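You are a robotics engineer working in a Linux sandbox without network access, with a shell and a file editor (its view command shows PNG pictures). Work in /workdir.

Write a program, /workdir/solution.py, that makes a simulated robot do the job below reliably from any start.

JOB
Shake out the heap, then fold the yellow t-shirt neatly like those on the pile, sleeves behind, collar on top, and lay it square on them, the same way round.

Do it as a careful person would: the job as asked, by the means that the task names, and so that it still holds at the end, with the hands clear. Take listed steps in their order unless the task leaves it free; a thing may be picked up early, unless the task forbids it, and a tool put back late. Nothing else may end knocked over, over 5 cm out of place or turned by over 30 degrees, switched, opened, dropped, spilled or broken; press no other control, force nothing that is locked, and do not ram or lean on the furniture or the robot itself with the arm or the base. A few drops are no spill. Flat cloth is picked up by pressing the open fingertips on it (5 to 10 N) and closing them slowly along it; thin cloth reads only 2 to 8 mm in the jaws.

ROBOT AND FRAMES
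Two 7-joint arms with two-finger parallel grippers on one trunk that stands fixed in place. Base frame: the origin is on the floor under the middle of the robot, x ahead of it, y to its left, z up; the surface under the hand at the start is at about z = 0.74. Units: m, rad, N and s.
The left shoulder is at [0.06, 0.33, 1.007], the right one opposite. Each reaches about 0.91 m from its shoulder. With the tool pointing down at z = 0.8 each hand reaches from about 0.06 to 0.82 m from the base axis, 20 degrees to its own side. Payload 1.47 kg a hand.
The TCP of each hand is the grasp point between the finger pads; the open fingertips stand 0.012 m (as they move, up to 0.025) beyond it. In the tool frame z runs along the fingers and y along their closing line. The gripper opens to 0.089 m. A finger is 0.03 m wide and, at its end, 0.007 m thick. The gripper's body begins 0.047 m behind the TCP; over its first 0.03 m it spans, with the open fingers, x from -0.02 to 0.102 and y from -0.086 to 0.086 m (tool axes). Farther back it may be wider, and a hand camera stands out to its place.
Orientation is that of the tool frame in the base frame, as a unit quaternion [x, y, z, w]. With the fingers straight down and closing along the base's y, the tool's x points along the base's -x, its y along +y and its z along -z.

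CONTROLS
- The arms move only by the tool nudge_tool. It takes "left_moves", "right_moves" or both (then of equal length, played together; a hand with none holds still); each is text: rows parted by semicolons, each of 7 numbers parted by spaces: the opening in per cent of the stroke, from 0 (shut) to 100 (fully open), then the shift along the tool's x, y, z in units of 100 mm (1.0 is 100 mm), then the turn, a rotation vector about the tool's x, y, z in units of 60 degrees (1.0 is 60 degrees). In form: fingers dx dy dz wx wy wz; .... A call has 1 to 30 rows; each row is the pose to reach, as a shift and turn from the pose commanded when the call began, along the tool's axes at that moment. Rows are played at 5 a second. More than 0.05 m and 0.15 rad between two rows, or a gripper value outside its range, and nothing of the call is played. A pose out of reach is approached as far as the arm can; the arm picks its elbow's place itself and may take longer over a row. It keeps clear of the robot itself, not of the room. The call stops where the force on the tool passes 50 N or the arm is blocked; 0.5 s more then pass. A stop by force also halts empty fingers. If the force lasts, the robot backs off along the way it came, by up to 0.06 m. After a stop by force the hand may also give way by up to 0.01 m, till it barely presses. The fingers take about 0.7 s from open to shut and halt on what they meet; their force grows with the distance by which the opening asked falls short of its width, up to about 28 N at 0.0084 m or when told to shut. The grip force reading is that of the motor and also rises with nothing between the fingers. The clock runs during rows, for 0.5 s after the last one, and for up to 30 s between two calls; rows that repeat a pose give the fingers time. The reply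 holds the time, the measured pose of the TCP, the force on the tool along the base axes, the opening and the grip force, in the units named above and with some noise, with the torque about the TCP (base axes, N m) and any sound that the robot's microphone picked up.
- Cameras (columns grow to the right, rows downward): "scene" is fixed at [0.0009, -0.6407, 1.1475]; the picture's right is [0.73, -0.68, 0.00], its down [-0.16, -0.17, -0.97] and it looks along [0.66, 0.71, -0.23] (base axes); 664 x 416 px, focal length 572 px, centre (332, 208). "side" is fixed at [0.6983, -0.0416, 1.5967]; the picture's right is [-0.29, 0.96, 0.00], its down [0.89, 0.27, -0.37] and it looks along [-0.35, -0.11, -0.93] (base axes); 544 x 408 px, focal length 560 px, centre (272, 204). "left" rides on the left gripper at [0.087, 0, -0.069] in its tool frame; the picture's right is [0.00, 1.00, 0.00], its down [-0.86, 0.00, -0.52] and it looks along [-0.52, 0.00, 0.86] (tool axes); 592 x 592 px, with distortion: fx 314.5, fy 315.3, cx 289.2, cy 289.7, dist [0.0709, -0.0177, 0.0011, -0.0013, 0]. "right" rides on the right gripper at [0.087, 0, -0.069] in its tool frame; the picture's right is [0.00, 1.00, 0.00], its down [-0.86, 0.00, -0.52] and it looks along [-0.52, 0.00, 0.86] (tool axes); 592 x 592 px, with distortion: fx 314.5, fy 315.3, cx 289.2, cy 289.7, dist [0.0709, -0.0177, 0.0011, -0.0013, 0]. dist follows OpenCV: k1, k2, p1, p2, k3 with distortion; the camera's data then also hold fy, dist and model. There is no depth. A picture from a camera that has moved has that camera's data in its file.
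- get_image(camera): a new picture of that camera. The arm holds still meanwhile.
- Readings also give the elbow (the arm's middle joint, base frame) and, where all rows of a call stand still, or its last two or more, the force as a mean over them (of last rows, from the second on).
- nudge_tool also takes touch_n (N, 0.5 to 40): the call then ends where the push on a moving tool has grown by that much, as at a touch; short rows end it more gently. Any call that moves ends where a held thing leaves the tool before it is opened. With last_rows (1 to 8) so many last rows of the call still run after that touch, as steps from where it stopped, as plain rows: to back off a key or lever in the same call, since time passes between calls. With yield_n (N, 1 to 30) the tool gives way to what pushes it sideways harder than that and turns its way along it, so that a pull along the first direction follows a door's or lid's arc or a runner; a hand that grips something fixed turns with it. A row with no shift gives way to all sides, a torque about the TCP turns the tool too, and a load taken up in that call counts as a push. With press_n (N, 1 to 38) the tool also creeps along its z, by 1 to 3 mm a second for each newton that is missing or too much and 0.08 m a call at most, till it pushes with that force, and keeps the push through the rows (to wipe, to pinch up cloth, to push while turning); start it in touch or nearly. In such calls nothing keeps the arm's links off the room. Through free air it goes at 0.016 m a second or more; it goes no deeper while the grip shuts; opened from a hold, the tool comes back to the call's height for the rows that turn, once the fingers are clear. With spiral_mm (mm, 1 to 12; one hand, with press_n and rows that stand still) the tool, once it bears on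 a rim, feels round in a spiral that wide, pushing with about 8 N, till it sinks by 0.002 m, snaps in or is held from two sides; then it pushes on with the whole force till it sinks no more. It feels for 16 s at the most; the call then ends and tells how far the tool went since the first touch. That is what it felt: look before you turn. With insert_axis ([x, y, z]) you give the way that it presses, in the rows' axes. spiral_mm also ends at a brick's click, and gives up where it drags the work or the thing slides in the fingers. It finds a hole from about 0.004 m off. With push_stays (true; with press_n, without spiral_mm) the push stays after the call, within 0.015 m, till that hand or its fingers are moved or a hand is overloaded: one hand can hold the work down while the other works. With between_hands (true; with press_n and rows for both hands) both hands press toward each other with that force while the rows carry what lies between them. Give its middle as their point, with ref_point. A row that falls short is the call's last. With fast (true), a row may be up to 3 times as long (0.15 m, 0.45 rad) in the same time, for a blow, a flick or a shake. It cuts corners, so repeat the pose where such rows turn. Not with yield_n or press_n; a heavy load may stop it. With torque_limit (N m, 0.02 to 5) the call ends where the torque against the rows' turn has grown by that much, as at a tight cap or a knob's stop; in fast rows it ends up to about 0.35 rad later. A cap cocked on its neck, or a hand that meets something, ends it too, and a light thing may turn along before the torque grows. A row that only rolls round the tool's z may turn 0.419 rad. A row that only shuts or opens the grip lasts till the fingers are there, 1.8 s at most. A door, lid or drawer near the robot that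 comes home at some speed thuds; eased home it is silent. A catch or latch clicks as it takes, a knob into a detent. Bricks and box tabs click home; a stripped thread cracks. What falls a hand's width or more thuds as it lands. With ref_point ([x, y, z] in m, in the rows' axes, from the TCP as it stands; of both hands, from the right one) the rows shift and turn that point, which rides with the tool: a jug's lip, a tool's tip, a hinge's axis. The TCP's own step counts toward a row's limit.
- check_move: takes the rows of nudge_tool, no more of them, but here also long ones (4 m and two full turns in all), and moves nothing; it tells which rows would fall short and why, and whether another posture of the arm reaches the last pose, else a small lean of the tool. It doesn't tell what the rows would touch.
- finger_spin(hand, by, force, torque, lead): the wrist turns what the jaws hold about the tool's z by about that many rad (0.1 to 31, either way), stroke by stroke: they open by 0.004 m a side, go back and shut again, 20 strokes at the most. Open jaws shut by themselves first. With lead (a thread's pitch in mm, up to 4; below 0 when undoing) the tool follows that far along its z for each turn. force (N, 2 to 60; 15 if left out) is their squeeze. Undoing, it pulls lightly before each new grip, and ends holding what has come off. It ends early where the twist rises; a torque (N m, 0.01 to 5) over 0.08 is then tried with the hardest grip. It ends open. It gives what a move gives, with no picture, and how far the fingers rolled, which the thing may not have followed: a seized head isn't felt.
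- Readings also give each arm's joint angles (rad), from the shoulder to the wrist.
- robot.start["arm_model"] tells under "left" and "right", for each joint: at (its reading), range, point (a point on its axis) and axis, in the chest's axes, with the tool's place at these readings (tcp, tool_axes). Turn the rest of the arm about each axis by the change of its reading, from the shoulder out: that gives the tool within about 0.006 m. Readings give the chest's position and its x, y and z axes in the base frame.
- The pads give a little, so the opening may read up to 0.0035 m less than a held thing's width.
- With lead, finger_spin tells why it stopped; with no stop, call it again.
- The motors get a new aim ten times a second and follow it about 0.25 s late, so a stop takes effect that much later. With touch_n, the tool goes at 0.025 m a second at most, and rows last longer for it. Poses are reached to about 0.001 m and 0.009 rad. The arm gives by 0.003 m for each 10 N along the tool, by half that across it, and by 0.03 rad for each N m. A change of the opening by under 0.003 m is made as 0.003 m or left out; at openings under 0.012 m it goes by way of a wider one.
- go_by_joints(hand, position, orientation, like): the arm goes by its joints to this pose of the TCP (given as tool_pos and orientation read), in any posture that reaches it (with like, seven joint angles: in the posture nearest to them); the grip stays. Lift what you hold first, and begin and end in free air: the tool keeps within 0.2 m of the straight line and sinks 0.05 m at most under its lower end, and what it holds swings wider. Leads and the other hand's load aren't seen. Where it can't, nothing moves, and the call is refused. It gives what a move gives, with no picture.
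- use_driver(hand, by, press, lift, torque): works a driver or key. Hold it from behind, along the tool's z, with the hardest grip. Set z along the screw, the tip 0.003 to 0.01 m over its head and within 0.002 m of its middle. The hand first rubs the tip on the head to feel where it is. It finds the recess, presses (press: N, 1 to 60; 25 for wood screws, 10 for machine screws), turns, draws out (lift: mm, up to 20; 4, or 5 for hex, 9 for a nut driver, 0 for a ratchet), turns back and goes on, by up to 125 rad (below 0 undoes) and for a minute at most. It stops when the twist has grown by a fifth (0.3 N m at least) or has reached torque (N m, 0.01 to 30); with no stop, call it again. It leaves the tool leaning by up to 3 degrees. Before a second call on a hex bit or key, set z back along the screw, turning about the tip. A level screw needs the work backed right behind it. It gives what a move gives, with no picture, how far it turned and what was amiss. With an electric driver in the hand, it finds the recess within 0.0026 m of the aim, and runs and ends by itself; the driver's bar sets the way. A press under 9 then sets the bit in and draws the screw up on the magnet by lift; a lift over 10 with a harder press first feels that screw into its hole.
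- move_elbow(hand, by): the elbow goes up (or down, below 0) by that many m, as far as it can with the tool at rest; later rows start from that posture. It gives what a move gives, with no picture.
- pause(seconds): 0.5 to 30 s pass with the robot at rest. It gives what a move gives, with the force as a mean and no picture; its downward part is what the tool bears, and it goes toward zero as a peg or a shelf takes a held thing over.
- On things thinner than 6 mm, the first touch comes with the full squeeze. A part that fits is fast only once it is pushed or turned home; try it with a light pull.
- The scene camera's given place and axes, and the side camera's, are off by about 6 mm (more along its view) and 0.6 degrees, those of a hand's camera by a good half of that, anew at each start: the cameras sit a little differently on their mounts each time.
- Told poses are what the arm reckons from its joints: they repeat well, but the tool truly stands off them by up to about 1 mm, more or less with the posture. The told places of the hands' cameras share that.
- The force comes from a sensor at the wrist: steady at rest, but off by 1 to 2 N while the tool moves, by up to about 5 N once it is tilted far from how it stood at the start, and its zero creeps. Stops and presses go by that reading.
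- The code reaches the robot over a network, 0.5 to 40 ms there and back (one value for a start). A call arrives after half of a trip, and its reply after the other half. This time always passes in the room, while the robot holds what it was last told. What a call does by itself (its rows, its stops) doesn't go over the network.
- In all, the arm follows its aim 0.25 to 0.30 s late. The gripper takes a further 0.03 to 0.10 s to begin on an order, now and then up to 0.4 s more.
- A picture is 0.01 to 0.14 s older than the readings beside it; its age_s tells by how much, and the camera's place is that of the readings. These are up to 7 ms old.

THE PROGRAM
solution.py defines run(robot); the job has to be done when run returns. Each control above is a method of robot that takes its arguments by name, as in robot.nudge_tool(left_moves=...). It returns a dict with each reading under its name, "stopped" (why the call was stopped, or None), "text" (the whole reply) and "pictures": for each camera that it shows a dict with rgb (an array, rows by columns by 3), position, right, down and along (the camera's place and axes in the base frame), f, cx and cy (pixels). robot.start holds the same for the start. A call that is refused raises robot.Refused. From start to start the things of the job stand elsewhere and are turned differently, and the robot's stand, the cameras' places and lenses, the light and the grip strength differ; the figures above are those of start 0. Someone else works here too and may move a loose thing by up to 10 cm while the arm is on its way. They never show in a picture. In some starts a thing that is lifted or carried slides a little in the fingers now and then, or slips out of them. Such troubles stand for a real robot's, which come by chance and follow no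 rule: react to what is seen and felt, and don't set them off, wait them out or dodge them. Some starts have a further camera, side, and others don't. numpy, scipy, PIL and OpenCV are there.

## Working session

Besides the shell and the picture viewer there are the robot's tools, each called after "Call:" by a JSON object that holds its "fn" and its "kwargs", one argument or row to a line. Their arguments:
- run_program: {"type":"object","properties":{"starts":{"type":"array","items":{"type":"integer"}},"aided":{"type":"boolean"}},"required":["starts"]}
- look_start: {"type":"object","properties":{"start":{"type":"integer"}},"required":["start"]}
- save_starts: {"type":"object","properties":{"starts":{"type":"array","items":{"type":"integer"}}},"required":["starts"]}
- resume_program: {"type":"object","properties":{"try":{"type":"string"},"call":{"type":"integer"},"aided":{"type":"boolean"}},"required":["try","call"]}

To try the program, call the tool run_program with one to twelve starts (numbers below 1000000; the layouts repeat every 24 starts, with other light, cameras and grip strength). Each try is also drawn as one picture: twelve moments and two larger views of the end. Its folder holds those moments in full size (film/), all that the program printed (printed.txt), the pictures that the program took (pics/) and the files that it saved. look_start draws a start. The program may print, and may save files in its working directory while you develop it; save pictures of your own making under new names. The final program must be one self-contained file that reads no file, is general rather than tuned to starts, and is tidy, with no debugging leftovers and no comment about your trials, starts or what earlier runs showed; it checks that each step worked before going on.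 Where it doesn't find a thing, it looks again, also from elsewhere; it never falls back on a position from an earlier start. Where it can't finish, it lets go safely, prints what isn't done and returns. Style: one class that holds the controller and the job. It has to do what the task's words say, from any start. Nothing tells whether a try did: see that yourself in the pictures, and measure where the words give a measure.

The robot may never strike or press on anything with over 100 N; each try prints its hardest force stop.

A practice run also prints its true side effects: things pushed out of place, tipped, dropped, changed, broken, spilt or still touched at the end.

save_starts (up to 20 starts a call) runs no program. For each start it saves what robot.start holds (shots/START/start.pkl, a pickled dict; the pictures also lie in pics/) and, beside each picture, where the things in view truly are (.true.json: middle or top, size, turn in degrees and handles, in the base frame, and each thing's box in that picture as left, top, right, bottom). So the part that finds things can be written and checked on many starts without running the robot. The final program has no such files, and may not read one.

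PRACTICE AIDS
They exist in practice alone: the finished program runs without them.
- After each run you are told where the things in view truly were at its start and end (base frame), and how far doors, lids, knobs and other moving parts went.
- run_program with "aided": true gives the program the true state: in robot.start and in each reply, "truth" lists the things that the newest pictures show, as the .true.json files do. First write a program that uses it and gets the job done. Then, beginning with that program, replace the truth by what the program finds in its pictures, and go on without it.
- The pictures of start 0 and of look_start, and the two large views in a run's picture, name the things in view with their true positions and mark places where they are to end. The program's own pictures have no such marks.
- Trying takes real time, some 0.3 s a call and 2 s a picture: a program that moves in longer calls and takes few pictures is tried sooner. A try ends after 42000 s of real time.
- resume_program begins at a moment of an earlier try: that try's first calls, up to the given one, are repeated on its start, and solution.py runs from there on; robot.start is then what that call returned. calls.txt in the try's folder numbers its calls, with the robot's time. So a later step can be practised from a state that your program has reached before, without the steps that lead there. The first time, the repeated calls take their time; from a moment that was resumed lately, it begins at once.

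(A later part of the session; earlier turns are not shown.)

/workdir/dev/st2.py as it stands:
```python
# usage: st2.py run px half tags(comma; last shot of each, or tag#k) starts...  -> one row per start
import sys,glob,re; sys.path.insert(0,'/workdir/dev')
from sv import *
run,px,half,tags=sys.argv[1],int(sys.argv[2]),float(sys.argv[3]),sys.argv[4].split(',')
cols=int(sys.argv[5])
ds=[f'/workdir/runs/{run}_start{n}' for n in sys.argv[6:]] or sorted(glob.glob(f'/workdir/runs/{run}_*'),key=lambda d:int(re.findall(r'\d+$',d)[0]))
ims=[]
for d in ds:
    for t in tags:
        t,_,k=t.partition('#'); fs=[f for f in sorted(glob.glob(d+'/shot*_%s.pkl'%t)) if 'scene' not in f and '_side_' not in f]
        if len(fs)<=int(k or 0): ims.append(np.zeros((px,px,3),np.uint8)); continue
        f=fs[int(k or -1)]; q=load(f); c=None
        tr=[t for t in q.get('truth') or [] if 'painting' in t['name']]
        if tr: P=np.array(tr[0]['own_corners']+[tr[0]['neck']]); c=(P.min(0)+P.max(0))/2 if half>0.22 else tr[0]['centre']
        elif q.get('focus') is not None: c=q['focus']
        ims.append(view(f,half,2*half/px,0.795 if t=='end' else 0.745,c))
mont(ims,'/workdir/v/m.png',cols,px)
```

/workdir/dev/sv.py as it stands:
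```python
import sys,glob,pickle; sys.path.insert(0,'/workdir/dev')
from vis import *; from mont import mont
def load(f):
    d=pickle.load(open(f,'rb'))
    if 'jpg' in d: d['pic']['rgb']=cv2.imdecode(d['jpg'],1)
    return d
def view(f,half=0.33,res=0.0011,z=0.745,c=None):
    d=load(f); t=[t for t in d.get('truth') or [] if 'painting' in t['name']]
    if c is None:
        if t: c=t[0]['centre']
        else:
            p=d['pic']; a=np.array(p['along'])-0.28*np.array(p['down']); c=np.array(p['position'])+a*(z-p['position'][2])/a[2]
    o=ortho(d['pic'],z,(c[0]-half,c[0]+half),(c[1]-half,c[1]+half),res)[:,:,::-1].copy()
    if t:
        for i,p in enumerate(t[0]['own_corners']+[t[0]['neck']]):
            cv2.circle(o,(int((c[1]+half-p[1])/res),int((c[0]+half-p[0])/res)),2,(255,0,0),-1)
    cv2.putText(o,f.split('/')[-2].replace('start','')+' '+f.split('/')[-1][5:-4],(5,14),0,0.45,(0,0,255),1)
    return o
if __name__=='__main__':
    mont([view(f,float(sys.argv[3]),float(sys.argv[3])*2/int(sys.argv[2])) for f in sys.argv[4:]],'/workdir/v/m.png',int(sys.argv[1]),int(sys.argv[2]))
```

Call:
{"fn": "run_program", "kwargs": {
  "starts": [0,1,2,3,4,5,8,9,10,12,13,14],
  "aided": true
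}}

```text
start 0: the program ran to its end; ended at 112 s after 67 calls; force stops 0; side effects: none; picture: runs/013_start0/film.png
truly, at the start (base frame, m): yellow painting t-shirt middle [0.581, -0.052, 0.772], its own corners (two of the hem, then the upper outer ends) [[0.66, -0.063, 0.741], [0.587, -0.057, 0.741], [0.551, 0.054, 0.741], [0.621, -0.138, 0.741]], the middle of its top edge [0.503, -0.015, 0.745], 21% lying open; folded yellow t-shirt middle [0.646, -0.321, 0.771], turned -99.0 degrees; folded yellow t-shirt middle [0.656, -0.324, 0.75], turned -101.0 degrees; white wavy ring middle [0.59, -0.567, 0.745], turned -38.0 degrees; white wavy ring middle [0.71, -0.567, 0.745], turned -83.0 degrees; orange wavy ring middle [0.59, -0.692, 0.745], turned -97.0 degrees
truly, at the end (base frame, m): yellow painting t-shirt middle [0.553, 0.072, 0.748], its own corners (two of the hem, then the upper outer ends) [[0.341, 0.036, 0.757], [0.34, 0.099, 0.754], [0.631, 0.193, 0.746], [0.615, 0.022, 0.758]], the middle of its top edge [0.755, 0.064, 0.742], 62% lying open; folded yellow t-shirt middle [0.656, -0.324, 0.75], turned -101.0 degrees; folded yellow t-shirt middle [0.646, -0.321, 0.771], turned -99.0 degrees
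ERR TypeError("'NoneType' object is not subscriptable")

start 1: the program ran to its end; ended at 48 s after 27 calls; force stops 0; side effects: none; picture: runs/013_start1/film.png
truly, at the start (base frame, m): yellow painting t-shirt middle [0.463, 0.067, 0.772], its own corners (two of the hem, then the upper outer ends) [[0.542, 0.062, 0.741], [0.469, 0.063, 0.741], [0.426, 0.172, 0.741], [0.508, -0.016, 0.741]], the middle of its top edge [0.382, 0.1, 0.745], 21% lying open; folded yellow t-shirt middle [0.613, -0.133, 0.771], turned -107.0 degrees; folded yellow t-shirt middle [0.623, -0.132, 0.75], turned -109.0 degrees; white wavy ring middle [0.54, -0.367, 0.745], turned -38.0 degrees
truly, at the end (base frame, m): yellow painting t-shirt middle [0.569, 0.219, 0.747], its own corners (two of the hem, then the upper outer ends) [[0.396, 0.066, 0.752], [0.403, 0.377, 0.744], [0.666, 0.443, 0.749], [0.585, 0.0, 0.741]], the middle of its top edge [0.525, 0.245, 0.746], 63% lying open; white wavy ring middle [0.54, -0.367, 0.745], turned -38.0 degrees
ERR AttributeError("'NoneType' object has no attribute 'up'")

start 2: the program ran to its end; ended at 221 s after 117 calls; force stops 0; side effects: none; picture: runs/013_start2/film.png
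truly, at the start (base frame, m): yellow painting t-shirt middle [0.519, 0.293, 0.772], its own corners (two of the hem, then the upper outer ends) [[0.594, 0.268, 0.741], [0.524, 0.287, 0.741], [0.508, 0.403, 0.741], [0.542, 0.201, 0.741]], the middle of its top edge [0.449, 0.344, 0.745], 21% lying open; folded yellow t-shirt middle [0.654, 0.011, 0.771], turned -114.0 degrees; folded yellow t-shirt middle [0.664, 0.016, 0.75], turned -116.0 degrees
truly, at the end (base frame, m): yellow painting t-shirt middle [0.627, 0.103, 0.779], its own corners (two of the hem, then the upper outer ends) [[0.655, -0.087, 0.793], [0.527, -0.007, 0.772], [0.582, 0.216, 0.761], [0.589, 0.108, 0.797]], the middle of its top edge [0.586, 0.272, 0.759], 40% lying open; orange wavy ring middle [0.54, -0.342, 0.745], turned -97.0 degrees; white wavy ring middle [0.54, -0.217, 0.745], turned -38.0 degrees

start 3: the program ran to its end; ended at 215 s after 115 calls; force stops 0; side effects: none; picture: runs/013_start3/film.png
truly, at the start (base frame, m): yellow painting t-shirt middle [0.518, 0.137, 0.772], its own corners (two of the hem, then the upper outer ends) [[0.593, 0.109, 0.741], [0.523, 0.131, 0.741], [0.513, 0.247, 0.741], [0.538, 0.044, 0.741]], the middle of its top edge [0.451, 0.191, 0.745], 20% lying open; folded yellow t-shirt middle [0.655, -0.157, 0.771], turned -93.0 degrees
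truly, at the end (base frame, m): yellow painting t-shirt middle [0.63, -0.135, 0.796], its own corners (two of the hem, then the upper outer ends) [[0.535, -0.049, 0.764], [0.692, -0.079, 0.793], [0.571, -0.141, 0.802], [0.615, -0.022, 0.741]], the middle of its top edge [0.642, -0.053, 0.786], 26% lying open; white wavy ring middle [0.59, -0.367, 0.745], turned -38.0 degrees; orange wavy ring middle [0.59, -0.492, 0.745], turned -97.0 degrees

start 4: the program ran to its end; ended at 192 s after 109 calls; force stops 0; side effects: none; picture: runs/013_start4/film.png
truly, at the start (base frame, m): yellow painting t-shirt middle [0.56, 0.101, 0.772], its own corners (two of the hem, then the upper outer ends) [[0.639, 0.108, 0.741], [0.567, 0.097, 0.741], [0.508, 0.198, 0.741], [0.618, 0.026, 0.741]], the middle of its top edge [0.476, 0.121, 0.745], 21% lying open; folded yellow t-shirt middle [0.505, -0.189, 0.771], turned -89.0 degrees; folded yellow t-shirt middle [0.515, -0.185, 0.75], turned -92.0 degrees; white wavy ring middle [0.54, -0.417, 0.745], turned -38.0 degrees
truly, at the end (base frame, m): yellow painting t-shirt middle [0.436, -0.208, 0.793], its own corners (two of the hem, then the upper outer ends) [[0.564, -0.146, 0.798], [0.567, -0.194, 0.796], [0.389, -0.157, 0.809], [0.367, -0.2, 0.783]], the middle of its top edge [0.432, -0.262, 0.815], 29% lying open; folded yellow t-shirt middle [0.505, -0.189, 0.771], turned -89.0 degrees; white wavy ring middle [0.54, -0.417, 0.745], turned -38.0 degrees; folded yellow t-shirt middle [0.515, -0.185, 0.75], turned -92.0 degrees

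start 5: the program ran to its end; ended at 203 s after 115 calls; force stops 0; side effects: none; picture: runs/013_start5/film.png
truly, at the start (base frame, m): yellow painting t-shirt middle [0.483, 0.07, 0.772], its own corners (two of the hem, then the upper outer ends) [[0.562, 0.063, 0.741], [0.489, 0.066, 0.741], [0.448, 0.175, 0.741], [0.526, -0.014, 0.741]], the middle of its top edge [0.403, 0.105, 0.745], 21% lying open; folded yellow t-shirt middle [0.713, -0.182, 0.771], turned -107.0 degrees; folded yellow t-shirt middle [0.723, -0.18, 0.75], turned -110.0 degrees; white wavy ring middle [0.54, -0.417, 0.745], turned -38.0 degrees
truly, at the end (base frame, m): yellow painting t-shirt middle [0.569, -0.142, 0.772], its own corners (two of the hem, then the upper outer ends) [[0.521, -0.073, 0.759], [0.521, -0.141, 0.757], [0.589, -0.148, 0.791], [0.553, -0.077, 0.743]], the middle of its top edge [0.486, -0.19, 0.749], 22% lying open; white wavy ring middle [0.54, -0.417, 0.745], turned -38.0 degrees; orange wavy ring middle [0.54, -0.542, 0.745], turned -97.0 degrees

start 8: the program ran to its end; ended at 150 s after 81 calls; force stops 0; side effects: none; picture: runs/013_start8/film.png
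truly, at the start (base frame, m): yellow painting t-shirt middle [0.565, 0.36, 0.772], its own corners (two of the hem, then the upper outer ends) [[0.643, 0.376, 0.741], [0.572, 0.357, 0.741], [0.502, 0.45, 0.741], [0.631, 0.291, 0.741]], the middle of its top edge [0.479, 0.37, 0.745], 20% lying open; folded yellow t-shirt middle [0.538, 0.064, 0.771], turned -69.0 degrees; folded yellow t-shirt middle [0.546, 0.073, 0.75], turned -72.0 degrees; white wavy ring middle [0.59, -0.167, 0.745], turned -38.0 degrees
truly, at the end (base frame, m): yellow painting t-shirt middle [0.579, 0.472, 0.749], its own corners (two of the hem, then the upper outer ends) [[0.37, 0.522, 0.758], [0.397, 0.566, 0.757], [0.638, 0.431, 0.767], [0.635, 0.454, 0.755]], the middle of its top edge [0.766, 0.396, 0.742], 51% lying open; orange wavy ring middle [0.59, -0.292, 0.745], turned -97.0 degrees

start 9: the program ran to its end; ended at 108 s after 65 calls; force stops 0; side effects: none; picture: runs/013_start9/film.png
truly, at the start (base frame, m): yellow painting t-shirt middle [0.579, -0.049, 0.772], its own corners (two of the hem, then the upper outer ends) [[0.655, -0.027, 0.741], [0.586, -0.051, 0.741], [0.509, 0.037, 0.741], [0.65, -0.112, 0.741]], the middle of its top edge [0.493, -0.045, 0.745], 20% lying open; folded yellow t-shirt middle [0.559, -0.308, 0.771], turned -75.0 degrees; folded yellow t-shirt middle [0.569, -0.295, 0.75], turned -78.0 degrees
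truly, at the end (base frame, m): yellow painting t-shirt middle [0.543, 0.104, 0.748], its own corners (two of the hem, then the upper outer ends) [[0.33, 0.073, 0.753], [0.328, 0.148, 0.758], [0.608, 0.29, 0.749], [0.609, -0.011, 0.763]], the middle of its top edge [0.747, 0.1, 0.742], 68% lying open; folded yellow t-shirt middle [0.569, -0.295, 0.75], turned -78.0 degrees; folded yellow t-shirt middle [0.559, -0.308, 0.771], turned -75.0 degrees
ERR TypeError("'NoneType' object is not subscriptable")

start 10: the program ran to its end; ended at 187 s after 106 calls; force stops 0; side effects: none; picture: runs/013_start10/film.png
truly, at the start (base frame, m): yellow painting t-shirt middle [0.463, 0.297, 0.772], its own corners (two of the hem, then the upper outer ends) [[0.54, 0.278, 0.741], [0.469, 0.292, 0.741], [0.446, 0.406, 0.741], [0.493, 0.207, 0.741]], the middle of its top edge [0.39, 0.344, 0.745], 20% lying open; folded yellow t-shirt middle [0.602, 0.001, 0.771], turned -100.0 degrees; folded yellow t-shirt middle [0.612, -0.002, 0.75], turned -102.0 degrees; white wavy ring middle [0.54, -0.218, 0.745], turned -38.0 degrees; white wavy ring middle [0.66, -0.217, 0.745], turned -83.0 degrees
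truly, at the end (base frame, m): yellow painting t-shirt middle [0.541, 0.071, 0.776], its own corners (two of the hem, then the upper outer ends) [[0.686, 0.064, 0.791], [0.688, -0.061, 0.811], [0.47, 0.111, 0.773], [0.513, 0.145, 0.757]], the middle of its top edge [0.433, 0.2, 0.742], 41% lying open; orange wavy ring middle [0.54, -0.343, 0.745], turned -97.0 degrees; white wavy ring middle [0.54, -0.218, 0.745], turned -38.0 degrees; basket floor middle [0.605, -0.483, 0.76], turned -90.0 degrees

start 12: the program ran to its end; ended at 191 s after 105 calls; force stops 0; side effects: none; picture: runs/013_start12/film.png
truly, at the start (base frame, m): yellow painting t-shirt middle [0.63, -0.202, 0.772], its own corners (two of the hem, then the upper outer ends) [[0.706, -0.224, 0.741], [0.635, -0.207, 0.741], [0.617, -0.092, 0.741], [0.656, -0.293, 0.741]], the middle of its top edge [0.559, -0.152, 0.745], 20% lying open; folded yellow t-shirt middle [0.642, -0.446, 0.771], turned -73.0 degrees; folded yellow t-shirt middle [0.651, -0.435, 0.75], turned -75.0 degrees; white wavy ring middle [0.59, -0.667, 0.745], turned -38.0 degrees; white wavy ring middle [0.71, -0.667, 0.745], turned -83.0 degrees
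truly, at the end (base frame, m): yellow painting t-shirt middle [0.624, -0.262, 0.764], its own corners (two of the hem, then the upper outer ends) [[0.532, -0.181, 0.747], [0.591, -0.302, 0.819], [0.593, -0.217, 0.756], [0.606, -0.268, 0.767]], the middle of its top edge [0.629, -0.354, 0.778], 22% lying open

start 13: the program ran to its end; ended at 115 s after 66 calls; force stops 0; side effects: none; picture: runs/013_start13/film.png
truly, at the start (base frame, m): yellow painting t-shirt middle [0.56, -0.118, 0.772], its own corners (two of the hem, then the upper outer ends) [[0.637, -0.099, 0.741], [0.567, -0.121, 0.741], [0.493, -0.031, 0.741], [0.628, -0.184, 0.741]], the middle of its top edge [0.473, -0.112, 0.745], 20% lying open; folded yellow t-shirt middle [0.592, -0.341, 0.771], turned -105.0 degrees; folded yellow t-shirt middle [0.601, -0.34, 0.75], turned -107.0 degrees
truly, at the end (base frame, m): yellow painting t-shirt middle [0.58, 0.033, 0.748], its own corners (two of the hem, then the upper outer ends) [[0.37, -0.007, 0.758], [0.368, 0.059, 0.759], [0.661, 0.169, 0.748], [0.646, -0.009, 0.757]], the middle of its top edge [0.781, 0.015, 0.742], 61% lying open; folded yellow t-shirt middle [0.601, -0.34, 0.75], turned -107.0 degrees; folded yellow t-shirt middle [0.592, -0.341, 0.771], turned -105.0 degrees
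ERR TypeError("'NoneType' object is not subscriptable")

start 14: the program ran to its end; ended at 193 s after 109 calls; force stops 0; side effects: none; picture: runs/013_start14/film.png
truly, at the start (base frame, m): yellow painting t-shirt middle [0.596, 0.123, 0.772], its own corners (two of the hem, then the upper outer ends) [[0.671, 0.098, 0.741], [0.601, 0.117, 0.741], [0.586, 0.233, 0.741], [0.618, 0.031, 0.741]], the middle of its top edge [0.526, 0.174, 0.745], 21% lying open
truly, at the end (base frame, m): yellow painting t-shirt middle [0.758, -0.169, 0.801], its own corners (two of the hem, then the upper outer ends) [[0.839, -0.103, 0.792], [0.869, -0.152, 0.795], [0.758, -0.183, 0.798], [0.735, -0.189, 0.818]], the middle of its top edge [0.82, -0.138, 0.804], 24% lying open; white wavy ring middle [0.59, -0.367, 0.745], turned -38.0 degrees; orange wavy ring middle [0.59, -0.492, 0.745], turned -97.0 degrees
```

```bash
cd /workdir/dev; python3 st2.py 013 200 0.27 'lay2,side1#0,half,turned,end' 5 2 3 4 5 10 12 14 8; for n in 0 1 2 3 4 5 8 9 10 12 13 14; do echo $n $(grep -h "pic" ../runs/013_start$n/log.txt | awk '{print $5}' | tail -n +8| tr '\n' ' ') $(grep -h "print: {'left" ../runs/013_start$n/log.txt | tail -1 | sed 's/np.complex128//g; s/\([0-9]\.[0-9]\{4\}\)[0-9]*/\1/g; s/print://' | cut -c1-80); done
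```

```text
0 cal lay1 lay2 hem-1 hem1 side-1 side-1 side-1 np.array([0.45, {'left': (0.0054-0.0030j), 'right': (0.0012+0.0053j)}
1 cal lay1 {'left': (-0.0042-0.0062j), 'right': (-0.0010+0.0003j)}
2 cal lay1 lay2 hem-1 hem1 side-1 side1 half turned turned pile hang hang end end {'left': (0.0003-0.0086j), 'right': (0.0056-0.0031j)}
3 cal lay1 lay2 hem-1 hem1 side-1 side1 half turned turned pile hang hang end end {'left': (0.0046-0.0011j), 'right': (-0.0038+0.0022j)}
4 cal lay1 lay2 hem-1 hem1 side-1 side1 half turned pile hang hang end end {'left': (0.0047-0.0007j), 'right': (5.9587e-05-0.0033j)}
5 cal lay1 lay2 hem-1 hem1 side-1 side-1 side1 half turned pile hang hang end end {'left': (0.0008-0.0030j), 'right': (0.0023+0.0005j)}
8 cal lay1 lay2 hem-1 hem1 side-1 side1 side1 side1 side1 {'left': (-0.0017+0.0016j), 'right': (0.0021+0.0009j)}
9 cal lay1 lay2 hem-1 hem1 side-1 side-1 side-1 np.array([0.45, {'left': (-0.0009+0.0043j), 'right': (-0.0032-0.0009j)}
10 cal lay1 lay2 hem-1 hem1 side-1 side1 half turned pile hang hang end end {'left': (-0.0033-0.0004j), 'right': (-0.0017-0.0027j)}
12 cal lay1 lay2 hem-1 hem1 side-1 side1 half turned pile hang hang end end {'left': (0.0019-0.0025j), 'right': (0.0008+0.0012j)}
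13 cal lay1 lay2 hem-1 hem1 side-1 side-1 side-1 np.array([0.45, {'left': (0.0003+0.0014j), 'right': (-0.0021-0.0021j)}
14 cal lay1 lay2 hem-1 hem1 side-1 side1 half turned pile hang hang end end {'left': (0.0020+0.0006j), 'right': (-0.0054+0.0002j)}
```

```bash
cd /workdir; ls; ls src dev runs; wc -l src/*.py; cat src/head.py src/motion.py
```

```text
__pycache__
dev
pics
runs
shots
solution.py
src
start0
v
dev:
base.py
build.sh
devbase.py
e1.py
e2.py
e3.py
e4.py
e5.py
e6.py
e7.py
fake.py
job_old.py
keys.txt
kin.py
lay.py
mock.py
mont.py
o1.py
p1.py
p2.py
p3.py
pl.py
pt.py
q1.py
q2.py
st.py
st2.py
sv.py
t1.py
t2.py
t3.py
vis.py

runs:
003_start0
004_start0
005_start0
005_start11
005_start7
006_start0
006_start1
006_start10
006_start12
006_start4
006_start8
007_start0
008_start0
008_start1
008_start10
008_start12
008_start4
008_start8
009_start0
009_start1
009_start12
009_start13
009_start14
009_start16
009_start2
009_start20
009_start3
009_start5
009_start8
009_start9
010_start0
010_start1
010_start10
010_start12
010_start13
010_start14
010_start2
010_start3
010_start4
010_start5
010_start8
010_start9
011_start0
011_start12
011_start4
011_start8
012_start0
012_start1
012_start10
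012_start12
012_start13
012_start14
012_start2
012_start3
012_start4
012_start5
012_start8
012_start9
013_start0
013_start1
013_start10
013_start12
013_start13
013_start14
013_start2
013_start3
013_start4
013_start5
013_start8
013_start9

src:
head.py
job.py
motion.py
see.py
tail.py
   51 src/head.py
  334 src/job.py
  145 src/motion.py
  221 src/see.py
    4 src/tail.py
  755 total
"""Shake out a t-shirt, fold it like those on the pile and lay it square on them."""
import itertools
from types import SimpleNamespace

import cv2
import numpy as np
from scipy.spatial.transform import Rotation

HANDS = ('left', 'right')
SIDE = {'left': 1.0, 'right': -1.0}
SHOULDER = {'left': np.array([0.06, 0.33, 1.007]), 'right': np.array([0.06, -0.33, 1.007])}
UP = np.array([0.0, 0.0, 1.0])
TABLE = 0.74
TIP = 0.0245            # from the TCP to the ends of the nearly shut fingers
WRIST = 0.272           # from the fingertips back to the wrist
WRIST_OFFSET = 0.076    # the wrist joint stands this far beside the tool's axis
ARM = 0.635             # the greatest distance from shoulder to wrist that is used
ROLL = 2.5              # the greatest turn of the hand from its camera facing away from the shoulder
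STROKE = 0.00089        # the gap for each per cent of opening
HOVER = 0.87
QUICK = 0.6
CELL = 0.002            # plan views: the size of a cell and the corner of cell (0, 0)
ORIGIN = np.array([0.0, -1.0])
GRID = (560, 1000)
FAR_EDGE = 1.0
# The path of a fold: the share of the way and the height as a share of its length.
ARC = ((0.08, 0.08), (0.28, 0.23), (0.5, 0.28), (0.75, 0.19), (0.93, 0.05), (1.0, 0.0))
# The part of a hand's picture that the open gripper leaves free, in shares of width and height.
WINDOW = [(0.003, 0.003), (0.997, 0.003), (0.997, 0.74), (0.76, 0.545), (0.65, 0.545), (0.65, 0.85),
          (0.33, 0.85), (0.33, 0.545), (0.22, 0.545), (0.003, 0.74)]


class ShirtFolder:
    """Controller and job.

    A hand's pose is an array [x, y, z, yaw, lean x, lean y, opening]: the place of the
    fingertips, the bearing (rad) of the side that carries the camera, the way and the angle
    by which the fingers lean from straight down, and the opening in per cent.
    """

    def __init__(self, robot):
        self.robot = robot
        self.reading = robot.start
        self.near_edge, self.left_edge = 0.0, 1.0
        self.pile, self.pile_top = None, TABLE + 0.042
        self.camera_error = dict.fromkeys(HANDS, 0j)
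        self.aim = {}
        for hand in HANDS:
            gap = self.reading[hand + '_finger_gap']
            self.aim[hand] = self.measured(hand, 0.0 if gap < 0.012 else min(100.0, gap / 0.00088))

    # ---- geometry ----

    @staticmethod
    def heading(angle):
        return np.array([np.cos(angle), np.sin(angle)])

    @staticmethod
    def bearing(vector):
        return float(np.arctan2(vector[1], vector[0]))

    @staticmethod
    def unit(vector):
        return np.asarray(vector, float) / max(np.linalg.norm(vector), 1e-9)

    @staticmethod
    def across(vector):
        """The vector turned a quarter to the left."""
        return np.array([-vector[1], vector[0]])

    @staticmethod
    def wrap(angle):
        return (angle + np.pi) % (2 * np.pi) - np.pi

    @staticmethod
    def attitude(pose):
        return (Rotation.from_rotvec([pose[5], -pose[4], 0.0]) * Rotation.from_rotvec(UP * pose[3])
                * Rotation.from_quat([1, 0, 0, 0]))

    def outward(self, hand, place):
        return self.unit(np.asarray(place[:2]) - SHOULDER[hand][:2])

    @staticmethod
    def stretch(hand, poses):
        """The distance from shoulder to wrist at a pose, or at each of several."""
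        angle = np.linalg.norm(poses[..., 4:6], axis=-1, keepdims=True)
        fingers = np.concatenate([np.sinc(angle / np.pi) * poses[..., 4:6], -np.cos(angle)], -1)
        span = poses[..., :3] - WRIST * fingers - SHOULDER[hand]
        along = (span * fingers).sum(-1)
        return np.hypot(along, np.linalg.norm(span - along[..., None] * fingers, axis=-1) - WRIST_OFFSET)

    def within_reach(self, hand, pose):
        """The pose, leaning outward as the arm needs it to get there, and drawn in where that won't do."""
        if self.stretch(hand, pose) <= ARM:
            return pose
        out = self.outward(hand, pose)
        for _ in range(6):
            poses = pose + np.outer(np.arange(0, 1.5, 0.005), np.r_[0, 0, 0, 0, out, 0])
            stretch = self.stretch(hand, poses)
            enough = np.argmax(np.r_[(stretch[:-1] <= ARM) | (np.diff(stretch) > -0.0002), True])
            if stretch[enough] <= ARM + 0.0005:
                break
            pose = pose - np.r_[(stretch[enough] - ARM) * out, 0, 0, 0, 0, 0]
        return poses[enough]

    def pose(self, hand, place, z, yaw=None, lean=(0.0, 0.0), opening=None):
        """A pose, with its yaw kept to what the last joint can take."""
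        out = self.bearing(self.outward(hand, place))
        yaw = out + np.clip((self.aim[hand][3] if yaw is None else yaw) - out, -ROLL, ROLL)
        if opening is None:
            opening = self.aim[hand][6]
        return np.array([place[0], place[1], z, yaw, lean[0], lean[1], opening], float)

    def measured(self, hand, opening):
        turn = Rotation.from_quat(self.reading[hand + '_orientation'])
        fingers = turn.apply(UP)
        tip = np.array(self.reading[hand + '_tool_pos']) + TIP * fingers
        lean = self.unit(fingers[:2]) * np.arccos(np.clip(-fingers[2], -1, 1))
        camera = (Rotation.from_rotvec([-lean[1], lean[0], 0.0]) * turn).apply([1, 0, 0])
        rough = self.bearing(self.outward(hand, tip)) + SIDE[hand] * self.reading[hand + '_joint angles'][6]
        return np.r_[tip, rough + self.wrap(self.bearing(camera) - rough), lean, opening]

    # ---- motion ----

    def play(self, rows, **options):
        """Play a list of poses for each hand; False where the robot did not get through."""
        count = len(next(iter(rows.values())))
        done = 0
        while done < count:
            turns = [max(abs(poses[i][3] - self.aim[hand][3]) for hand, poses in rows.items())
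                     for i in range(done, min(done + 30, count))]
            end = done + max(1, len(list(itertools.takewhile(lambda turn: turn < 2.8, turns))))
            moves = {hand + '_moves': self.spell(hand, poses[done:end]) for hand, poses in rows.items()}
            self.reading = self.robot.nudge_tool(**moves, **options)
            cut = bool(self.reading['stopped']) or 'short by' in self.reading['text']
            for hand, poses in rows.items():
                seen = self.measured(hand, poses[end - 1][6])
                settled = np.linalg.norm(seen[:3] - poses[end - 1][:3]) < 0.0025
                self.aim[hand] = seen if cut or settled or 'press_n' in options else poses[end - 1].copy()
            if cut:
                return False
            done = end
        return True

    def spell(self, hand, poses):
        """Poses as rows of nudge_tool."""
        start = self.attitude(self.aim[hand])
        origin = self.aim[hand][:3] - start.apply(UP * TIP)
        rows = []
        for pose in poses:
            turn = self.attitude(pose)
            shift = start.inv().apply(pose[:3] - turn.apply(UP * TIP) - origin) / 0.1
            twist = (start.inv() * turn).as_rotvec() / (np.pi / 3)
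            rows.append(' '.join(f'{value:.4f}' for value in (np.clip(pose[6], 0, 100), *shift, *twist)))
        return '; '.join(rows)

    def move(self, ways, speed=0.22, dwell=0, **options):
        """Move the hands together through their waypoints, at a speed in m/s."""
        fast = speed > 0.24
        turn_step = 0.4 if fast else 0.135
        ways = {hand: [way] if isinstance(way, np.ndarray) else way for hand, way in ways.items()}
        last = {hand: self.aim[hand] for hand in ways}
        rows = {hand: [] for hand in ways}
        for index in range(max(len(way) for way in ways.values())):
            goal = {hand: self.within_reach(hand, way[min(index, len(way) - 1)]) for hand, way in ways.items()}
            legs = {hand: np.array([last[hand]] + [self.within_reach(hand, pose) for pose in
                                                   np.linspace(last[hand], goal[hand], 21)[1:]]) for hand in ways}
            steps = np.max([self.step_sizes(leg, speed / 5, turn_step) for leg in legs.values()], axis=0)
            progress = np.r_[0, np.cumsum(steps + 1e-6)]
            marks = np.linspace(0, progress[-1], int(np.ceil(progress[-1])) + 1)[1:]
            for hand, leg in legs.items():
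                rows[hand] += list(np.array([np.interp(marks, progress, column) for column in leg.T]).T)
            last = goal
        rows = {hand: poses + poses[-1:] * dwell for hand, poses in rows.items()}
        return self.play(rows, **({'fast': True} if fast else {}), **options)

    @staticmethod
    def step_sizes(poses, shift, turn):
        """The steps between these poses, as shares of what a row may do."""
        steps = np.diff(poses, axis=0)
        turns = np.linalg.norm(steps[:, 3:6], axis=1) + 0.4 * np.linalg.norm(poses[1:, 4:6], axis=1) * np.minimum(
            np.abs(steps[:, 3]), np.linalg.norm(steps[:, 4:6], axis=1))
        return np.maximum(np.linalg.norm(steps[:, :3], axis=1) / shift, turns / turn)

    def shifted(self, hand, shift=(0.0, 0.0, 0.0), opening=None):
        pose = self.aim[hand].copy()
        pose[:3] += shift
        if opening is not None:
            pose[6] = opening
        return pose

    def viewpoint(self, hand, place, height, lean, yaw=0.0):
        """The pose that has the hand's camera over a place, with the fingers out of the way."""
        pose = self.pose(hand, place, height, yaw, lean * self.heading(yaw), 100.0)
        pose[:3] -= self.attitude(pose).apply([0.087, 0.0, -0.069 - TIP])
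        return pose
```

```bash
cd /workdir; cat src/see.py
```

```text
    # ---- sight ----

    @staticmethod
    def to_cells(points):
        return (np.asarray(points, float) - ORIGIN) / CELL

    @staticmethod
    def disc(radius):
        return cv2.getStructuringElement(cv2.MORPH_ELLIPSE, (2 * round(radius / CELL) + 1,) * 2)

    def sample(self, layer, points):
        """The values of a plan view's layer at places on the table."""
        cells = np.rint(self.to_cells(points)).astype(int)
        return layer[np.clip(cells[..., 0], 0, GRID[0] - 1), np.clip(cells[..., 1], 0, GRID[1] - 1)]

    @staticmethod
    def places(mask):
        return ORIGIN + CELL * np.argwhere(mask)

    @staticmethod
    def outline(mask):
        contours, _ = cv2.findContours(mask.astype(np.uint8), cv2.RETR_EXTERNAL, cv2.CHAIN_APPROX_NONE)
        points = ORIGIN + CELL * max(contours, key=len)[:, 0, ::-1]
        return points if cv2.contourArea(points.astype(np.float32), True) > 0 else points[::-1]

    @staticmethod
    def blobs(mask, least_area):
        """The connected parts of a mask, the largest first."""
        count, labels, stats, _ = cv2.connectedComponentsWithStats(mask.astype(np.uint8))
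        order = sorted(range(1, count), key=lambda label: -stats[label, cv2.CC_STAT_AREA])
        return [labels == label for label in order if stats[label, cv2.CC_STAT_AREA] * CELL ** 2 >= least_area]

    def plan(self, picture, z):
        """A picture drawn onto the level z: its colours, what is in sight, and where cloth and print are."""
        x, y = np.meshgrid(*(ORIGIN[i] + CELL * np.arange(GRID[i]) for i in (0, 1)), indexing='ij')
        rays = np.stack([x, y, np.full(GRID, z)], -1) - picture['position']
        depth = np.maximum(rays @ picture['along'], 1e-3)
        a, b = (np.clip(rays @ picture[axis] / depth, -1.2, 1.2) for axis in ('right', 'down'))
        k1, k2, p1, p2, k3 = picture.get('dist', np.zeros(5))
        r2 = a * a + b * b
        gain = 1 + r2 * (k1 + r2 * (k2 + r2 * k3))
        u = picture['cx'] + picture['f'] * (a * gain + 2 * p1 * a * b + p2 * (r2 + 2 * a * a))
        v = picture['cy'] + picture.get('fy', picture['f']) * (b * gain + p1 * (r2 + 2 * b * b) + 2 * p2 * a * b)
        u, v = u.astype(np.float32), v.astype(np.float32)
        free = np.zeros(picture['rgb'].shape[:2], np.uint8)
        cv2.fillPoly(free, [np.int32(np.array(WINDOW) * free.shape[::-1])], 1)
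        seen = cv2.remap(free, u, v, cv2.INTER_NEAREST) > 0
        raw = cv2.remap(cv2.GaussianBlur(picture['rgb'], (0, 0), 0.6), u, v, cv2.INTER_LINEAR).astype(np.float32)
        top = seen & (x > self.near_edge + 0.005) & (y < self.left_edge - 0.005) & (x < FAR_EDGE)

        plain = raw[top & (raw[..., 2] > 0.65 * raw[..., 1]) & (raw.max(-1) < 170) & (raw.max(-1) > 40)]
        cast = np.median(plain / plain.mean(1, keepdims=True), axis=0) if len(plain) > 500 else np.ones(3)
        red, green, blue = np.moveaxis(raw / cast, -1, 0)
        light = (red + green) / 2
        tint = light - blue
        yellow = top & (tint > np.interp(light, [30, 100], [16, 26])) & (green > 0.7 * red) & (red > 0.85 * green)
        white = max(np.percentile(light[yellow], 99.5), 212) if yellow.any() else 255
        glaring = np.maximum(tint, -4) / 26 + (light - white + 42) / 30 > 1
        reds = (red - green > 16) & (green - blue < 0.6 * (red - green) + 8) & (light > 50)
        blues = (blue - red > 10) & (light > 50)
        near = [cv2.blur(np.float32(part), (15, 15)) > 0.1 for part in (reds, blues)]
        printed = cv2.morphologyEx(np.uint8((reds | blues) & near[0] & near[1] & top), cv2.MORPH_CLOSE, self.disc(0.012))
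        printed = cv2.morphologyEx(printed, cv2.MORPH_OPEN, self.disc(0.004)) > 0
        cloth = cv2.morphologyEx(np.uint8((yellow | glaring | printed) & top), cv2.MORPH_OPEN, self.disc(0.002))
        cloth |= cv2.dilate(cloth, self.disc(0.004)) & (light > 0.8 * white) & top
        cloth = cv2.morphologyEx(cloth, cv2.MORPH_CLOSE, self.disc(0.004))
        contours, _ = cv2.findContours(cloth, cv2.RETR_EXTERNAL, cv2.CHAIN_APPROX_SIMPLE)
        cv2.drawContours(cloth, contours, -1, 1, -1)
        return SimpleNamespace(grey=raw.mean(-1), seen=seen, top=top, cloth=cloth > 0, yellow=yellow & top,
                               printed=printed, eye=np.array(picture['position']), raw=raw)

    def table_edge(self, view, start, direction):
        """Going from a place along an axis, where the table top ends."""
        bare = view.seen & (cv2.dilate(np.uint8(cv2.morphologyEx(np.uint8(view.cloth), cv2.MORPH_OPEN, self.disc(0.008))
                                                & cv2.dilate(np.uint8(view.yellow), self.disc(0.01))), self.disc(0.016)) == 0)
        steps = np.arange(0.0, 0.7, CELL)
        band = start + steps[:, None, None] * direction + np.arange(-0.15, 0.15, CELL)[:, None] * self.across(direction)
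        grey = np.ma.array(np.log(self.sample(view.grey, band) + 15), mask=~self.sample(bare, band))
        change = grey[2:] - grey[:-2]
        strength = np.where(change.count(1) > 40, np.abs(np.ma.median(change, axis=1).filled(0)), 0)
        found = np.flatnonzero(strength > 0.13)
        return None if len(found) == 0 else start + steps[found[0] + 1] * direction

    def extent(self, mask, start, direction, offsets, share=50):
        """How far a mask runs from a line across the direction: a percentile over rays."""
        steps = np.arange(0.0, 0.6, CELL / 2)
        rays = start + steps[:, None, None] * direction + np.asarray(offsets)[:, None] * self.across(direction)
        return np.percentile(steps[np.argmin(self.sample(mask, rays), axis=0)], share)

    def find_pile(self, view):
        """The folded shirts in a view: middle, way to the collar, width and length, and the print's middle."""
        found = []
        for patch in self.blobs(view.printed, 0.004):
            middle, sides, degrees = cv2.minAreaRect(self.places(patch).astype(np.float32))
            if min(sides) < 0.7 * max(sides):
                continue
            middle = np.array(middle)
            ways = [self.heading(np.radians(degrees + 90 * quarter)) for quarter in range(4)]
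            rays = np.linspace(-0.03, 0.03, 13)
            up = -min(ways, key=lambda way: self.extent(view.cloth, middle, way, rays, 30))
            for _ in range(2):
                edges = [[self.extent(view.cloth, middle + along * up, side * self.across(up), [0.0])
                          for along in np.linspace(-0.03, 0.11, 15)] for side in (1, -1)]
                slopes = [side * (edge[i + 7] - edge[i]) / 0.07 for side, edge in zip((1, -1), edges) for i in range(8)]
                up = self.heading(self.bearing(up) + np.clip(np.median(slopes), -0.06, 0.06))
            left, right = np.percentile(edges, 30, axis=1)
            fold = self.extent(view.cloth, middle, -up, rays, 30)
            collar = self.extent(view.cloth, middle, up, np.linspace(-0.065, 0.065, 27), 85)
            width, length = 2 * min(left, right) + min(abs(left - right), 0.004), fold + collar
            centre = middle + (collar - fold) / 2 * up
            rim = centre + [sign * (length / 2 + 0.008) * up + side * (width / 2 + 0.008) * self.across(up)
                            for sign in (1, -1) for side in (1, -1)]
            if 0.14 < width < 0.26 and width < length < 0.3 and self.sample(view.top, rim).all():
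                found.append(SimpleNamespace(centre=centre, up=up, width=width, length=length, mark=middle))
        return found

    def pile_corners(self, margin=0.0):
        pile = self.pile
        return np.array([pile.centre + along * (pile.length / 2 + margin) * pile.up
                         + side * (pile.width / 2 + margin) * self.across(pile.up)
                         for along, side in ((1, 1), (-1, 1), (-1, -1), (1, -1))])

    def pile_distance(self, points):
        """How far places are from the pile's side; below 0 inside it."""
        pile = self.pile
        beyond = (np.abs((np.asarray(points) - pile.centre) @ np.c_[pile.up, self.across(pile.up)])
                  - [pile.length / 2 + 0.008, pile.width / 2 + 0.008])
        return np.linalg.norm(np.maximum(beyond, 0), axis=-1) + np.minimum(beyond.max(-1), 0)

    def find_shirt(self, view):
        """The loose shirt in a view, as a mask, and whether all of it is in sight."""
        corners = self.pile_corners(0.014)
        shadow = view.eye[:2] + (corners - view.eye[:2]) * (view.eye[2] - TABLE) / (view.eye[2] - self.pile_top)
        hull = cv2.convexHull(np.int32(self.to_cells(np.r_[corners, shadow])[:, ::-1]))
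        rest = np.uint8(view.cloth)
        cv2.fillConvexPoly(rest, hull, 0)
        rest = cv2.morphologyEx(rest, cv2.MORPH_OPEN, self.disc(0.002))
        unseen = cv2.dilate(np.uint8(~view.seen), self.disc(0.004)) > 0
        for mask in self.blobs(rest, 0.018):
            if view.yellow[mask].mean() > 0.15 and self.places(mask)[:, 1].mean() > self.pile.centre[1] - 0.1:
                return mask, (mask & unseen).sum() <= 20
        return None, False

    def corners(self, mask):
        """The sharp outer corners of an outline: place, way out and sharpness of each."""
        points = self.outline(mask)
        ahead, behind = np.roll(points, -12, 0) - points, points - np.roll(points, 12, 0)
        turn = np.arctan2(behind[:, 0] * ahead[:, 1] - behind[:, 1] * ahead[:, 0], (behind * ahead).sum(1))
        peaks = (turn > 0.45) & (turn >= np.max([np.roll(turn, shift) for shift in range(-7, 8)], axis=0))
        return [SimpleNamespace(place=points[i], out=self.unit(self.unit(behind[i]) - self.unit(ahead[i])), turn=turn[i])
                for i in np.flatnonzero(peaks)]

    @staticmethod
    def in_frame(frame, along, side=0.0):
        """Places given along the shirt and to its left."""
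        left = np.array([-frame.up[1], frame.up[0]])
        return frame.origin + np.multiply.outer(along, frame.up) + np.multiply.outer(side, left)

    def to_frame(self, frame, points):
        return (np.asarray(points) - frame.origin) @ np.c_[frame.up, self.across(frame.up)]

    def find_hem(self, mask):
        """The frame at the middle of the hem: a straight edge, square to two long straight sides."""
        best, found = 0.8, None
        for first, second in itertools.permutations(self.corners(mask), 2):
            half = np.linalg.norm(second.place - first.place) / 2
            if not 0.13 < half < 0.185:
                continue
            frame = SimpleNamespace(origin=(first.place + second.place) / 2, half=half,
                                    up=self.across(self.unit(second.place - first.place)))
            along, side = np.linspace(0.02, 0.19, 15), np.linspace(-1, 1, 15) * (half - 0.025)
            inside = self.sample(mask, self.in_frame(frame, *np.meshgrid(along, side))).mean()
            outside = [self.sample(mask, self.in_frame(frame, *places)).mean() for places in
                       ((np.full(15, -0.022), side), (along, half + 0.028), (along, -half - 0.028))]
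            score = inside - max(outside) - 2 * abs(half - 0.158)
            if score > best:
                best, found = score, frame
        return found

    def square_up(self, mask, frame, start, end):
        """The frame set midway between the cloth's sides, as they run from start to end, and on its near edge."""
        along = np.linspace(start, end, 21)
        left, right = (np.array([self.extent(mask, place, side * self.across(frame.up), [0.0])
                                 for place in self.in_frame(frame, along)]) for side in (1, -1))
        slope, offset = np.polyfit(along, (left - right) / 2, 1)
        half = np.median(left + right) / 2
        middle = self.in_frame(frame, along[10], offset + slope * along[10])
        up = self.heading(self.bearing(frame.up) + np.arctan(slope))
        rays = np.linspace(-0.7, 0.7, 21) * half
        back, ahead = self.extent(mask, middle, -up, rays), self.extent(mask, middle, up, rays, 90)
        return SimpleNamespace(origin=middle - back * up, up=up, half=half, length=back + ahead)

    def farthest(self, mask, frame, way, start=-1.0, end=1.0):
        """The point of the outline, between start and end along the frame, that lies farthest this way."""
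        points = self.to_frame(frame, self.outline(mask))
        points = points[(points[:, 0] > start) & (points[:, 0] < end)]
        return points[np.argmax(points @ way)]

    def find_packet(self, mask, up):
        """The frame at the middle of the folded shirt's fold. The collar is at the end that is least straight."""
        middle, _, degrees = cv2.minAreaRect(self.places(mask).astype(np.float32))
        middle = np.array(middle)

        def collar_likeness(way):
            ends = [self.extent(mask, middle, way, [offset]) for offset in np.linspace(-0.085, 0.085, 18)]
            dip = min(max(ends[:6]), max(ends[-6:])) - np.mean(ends[7:11])
            return dip + 0.004 * way @ up
        up = max((self.heading(np.radians(degrees + 90 * quarter)) for quarter in range(4)), key=collar_likeness)
        return self.square_up(mask, SimpleNamespace(origin=middle, up=up), -0.08, 0.06)

    def offset(self, first, second, place):
        """How far the cloth round a place is shifted in the second view against the first."""
        shared = cv2.erode(np.uint8(first.top & second.top), self.disc(0.03)) > 0
        rim = cv2.morphologyEx(np.uint8(first.cloth), cv2.MORPH_GRADIENT, self.disc(0.024)) > 0
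        points = self.places(shared & rim)
        points = points[np.linalg.norm(points - place, axis=1) < 0.3]
        cloth = self.sample(first.cloth, points)
        shifts = CELL * np.array(list(itertools.product(range(-13, 14), repeat=2)))
        misfit = [(self.sample(second.cloth, points + shift) != cloth).sum() + 300 * np.linalg.norm(shift) for shift in shifts]
        return shifts[np.argmin(misfit)]
```

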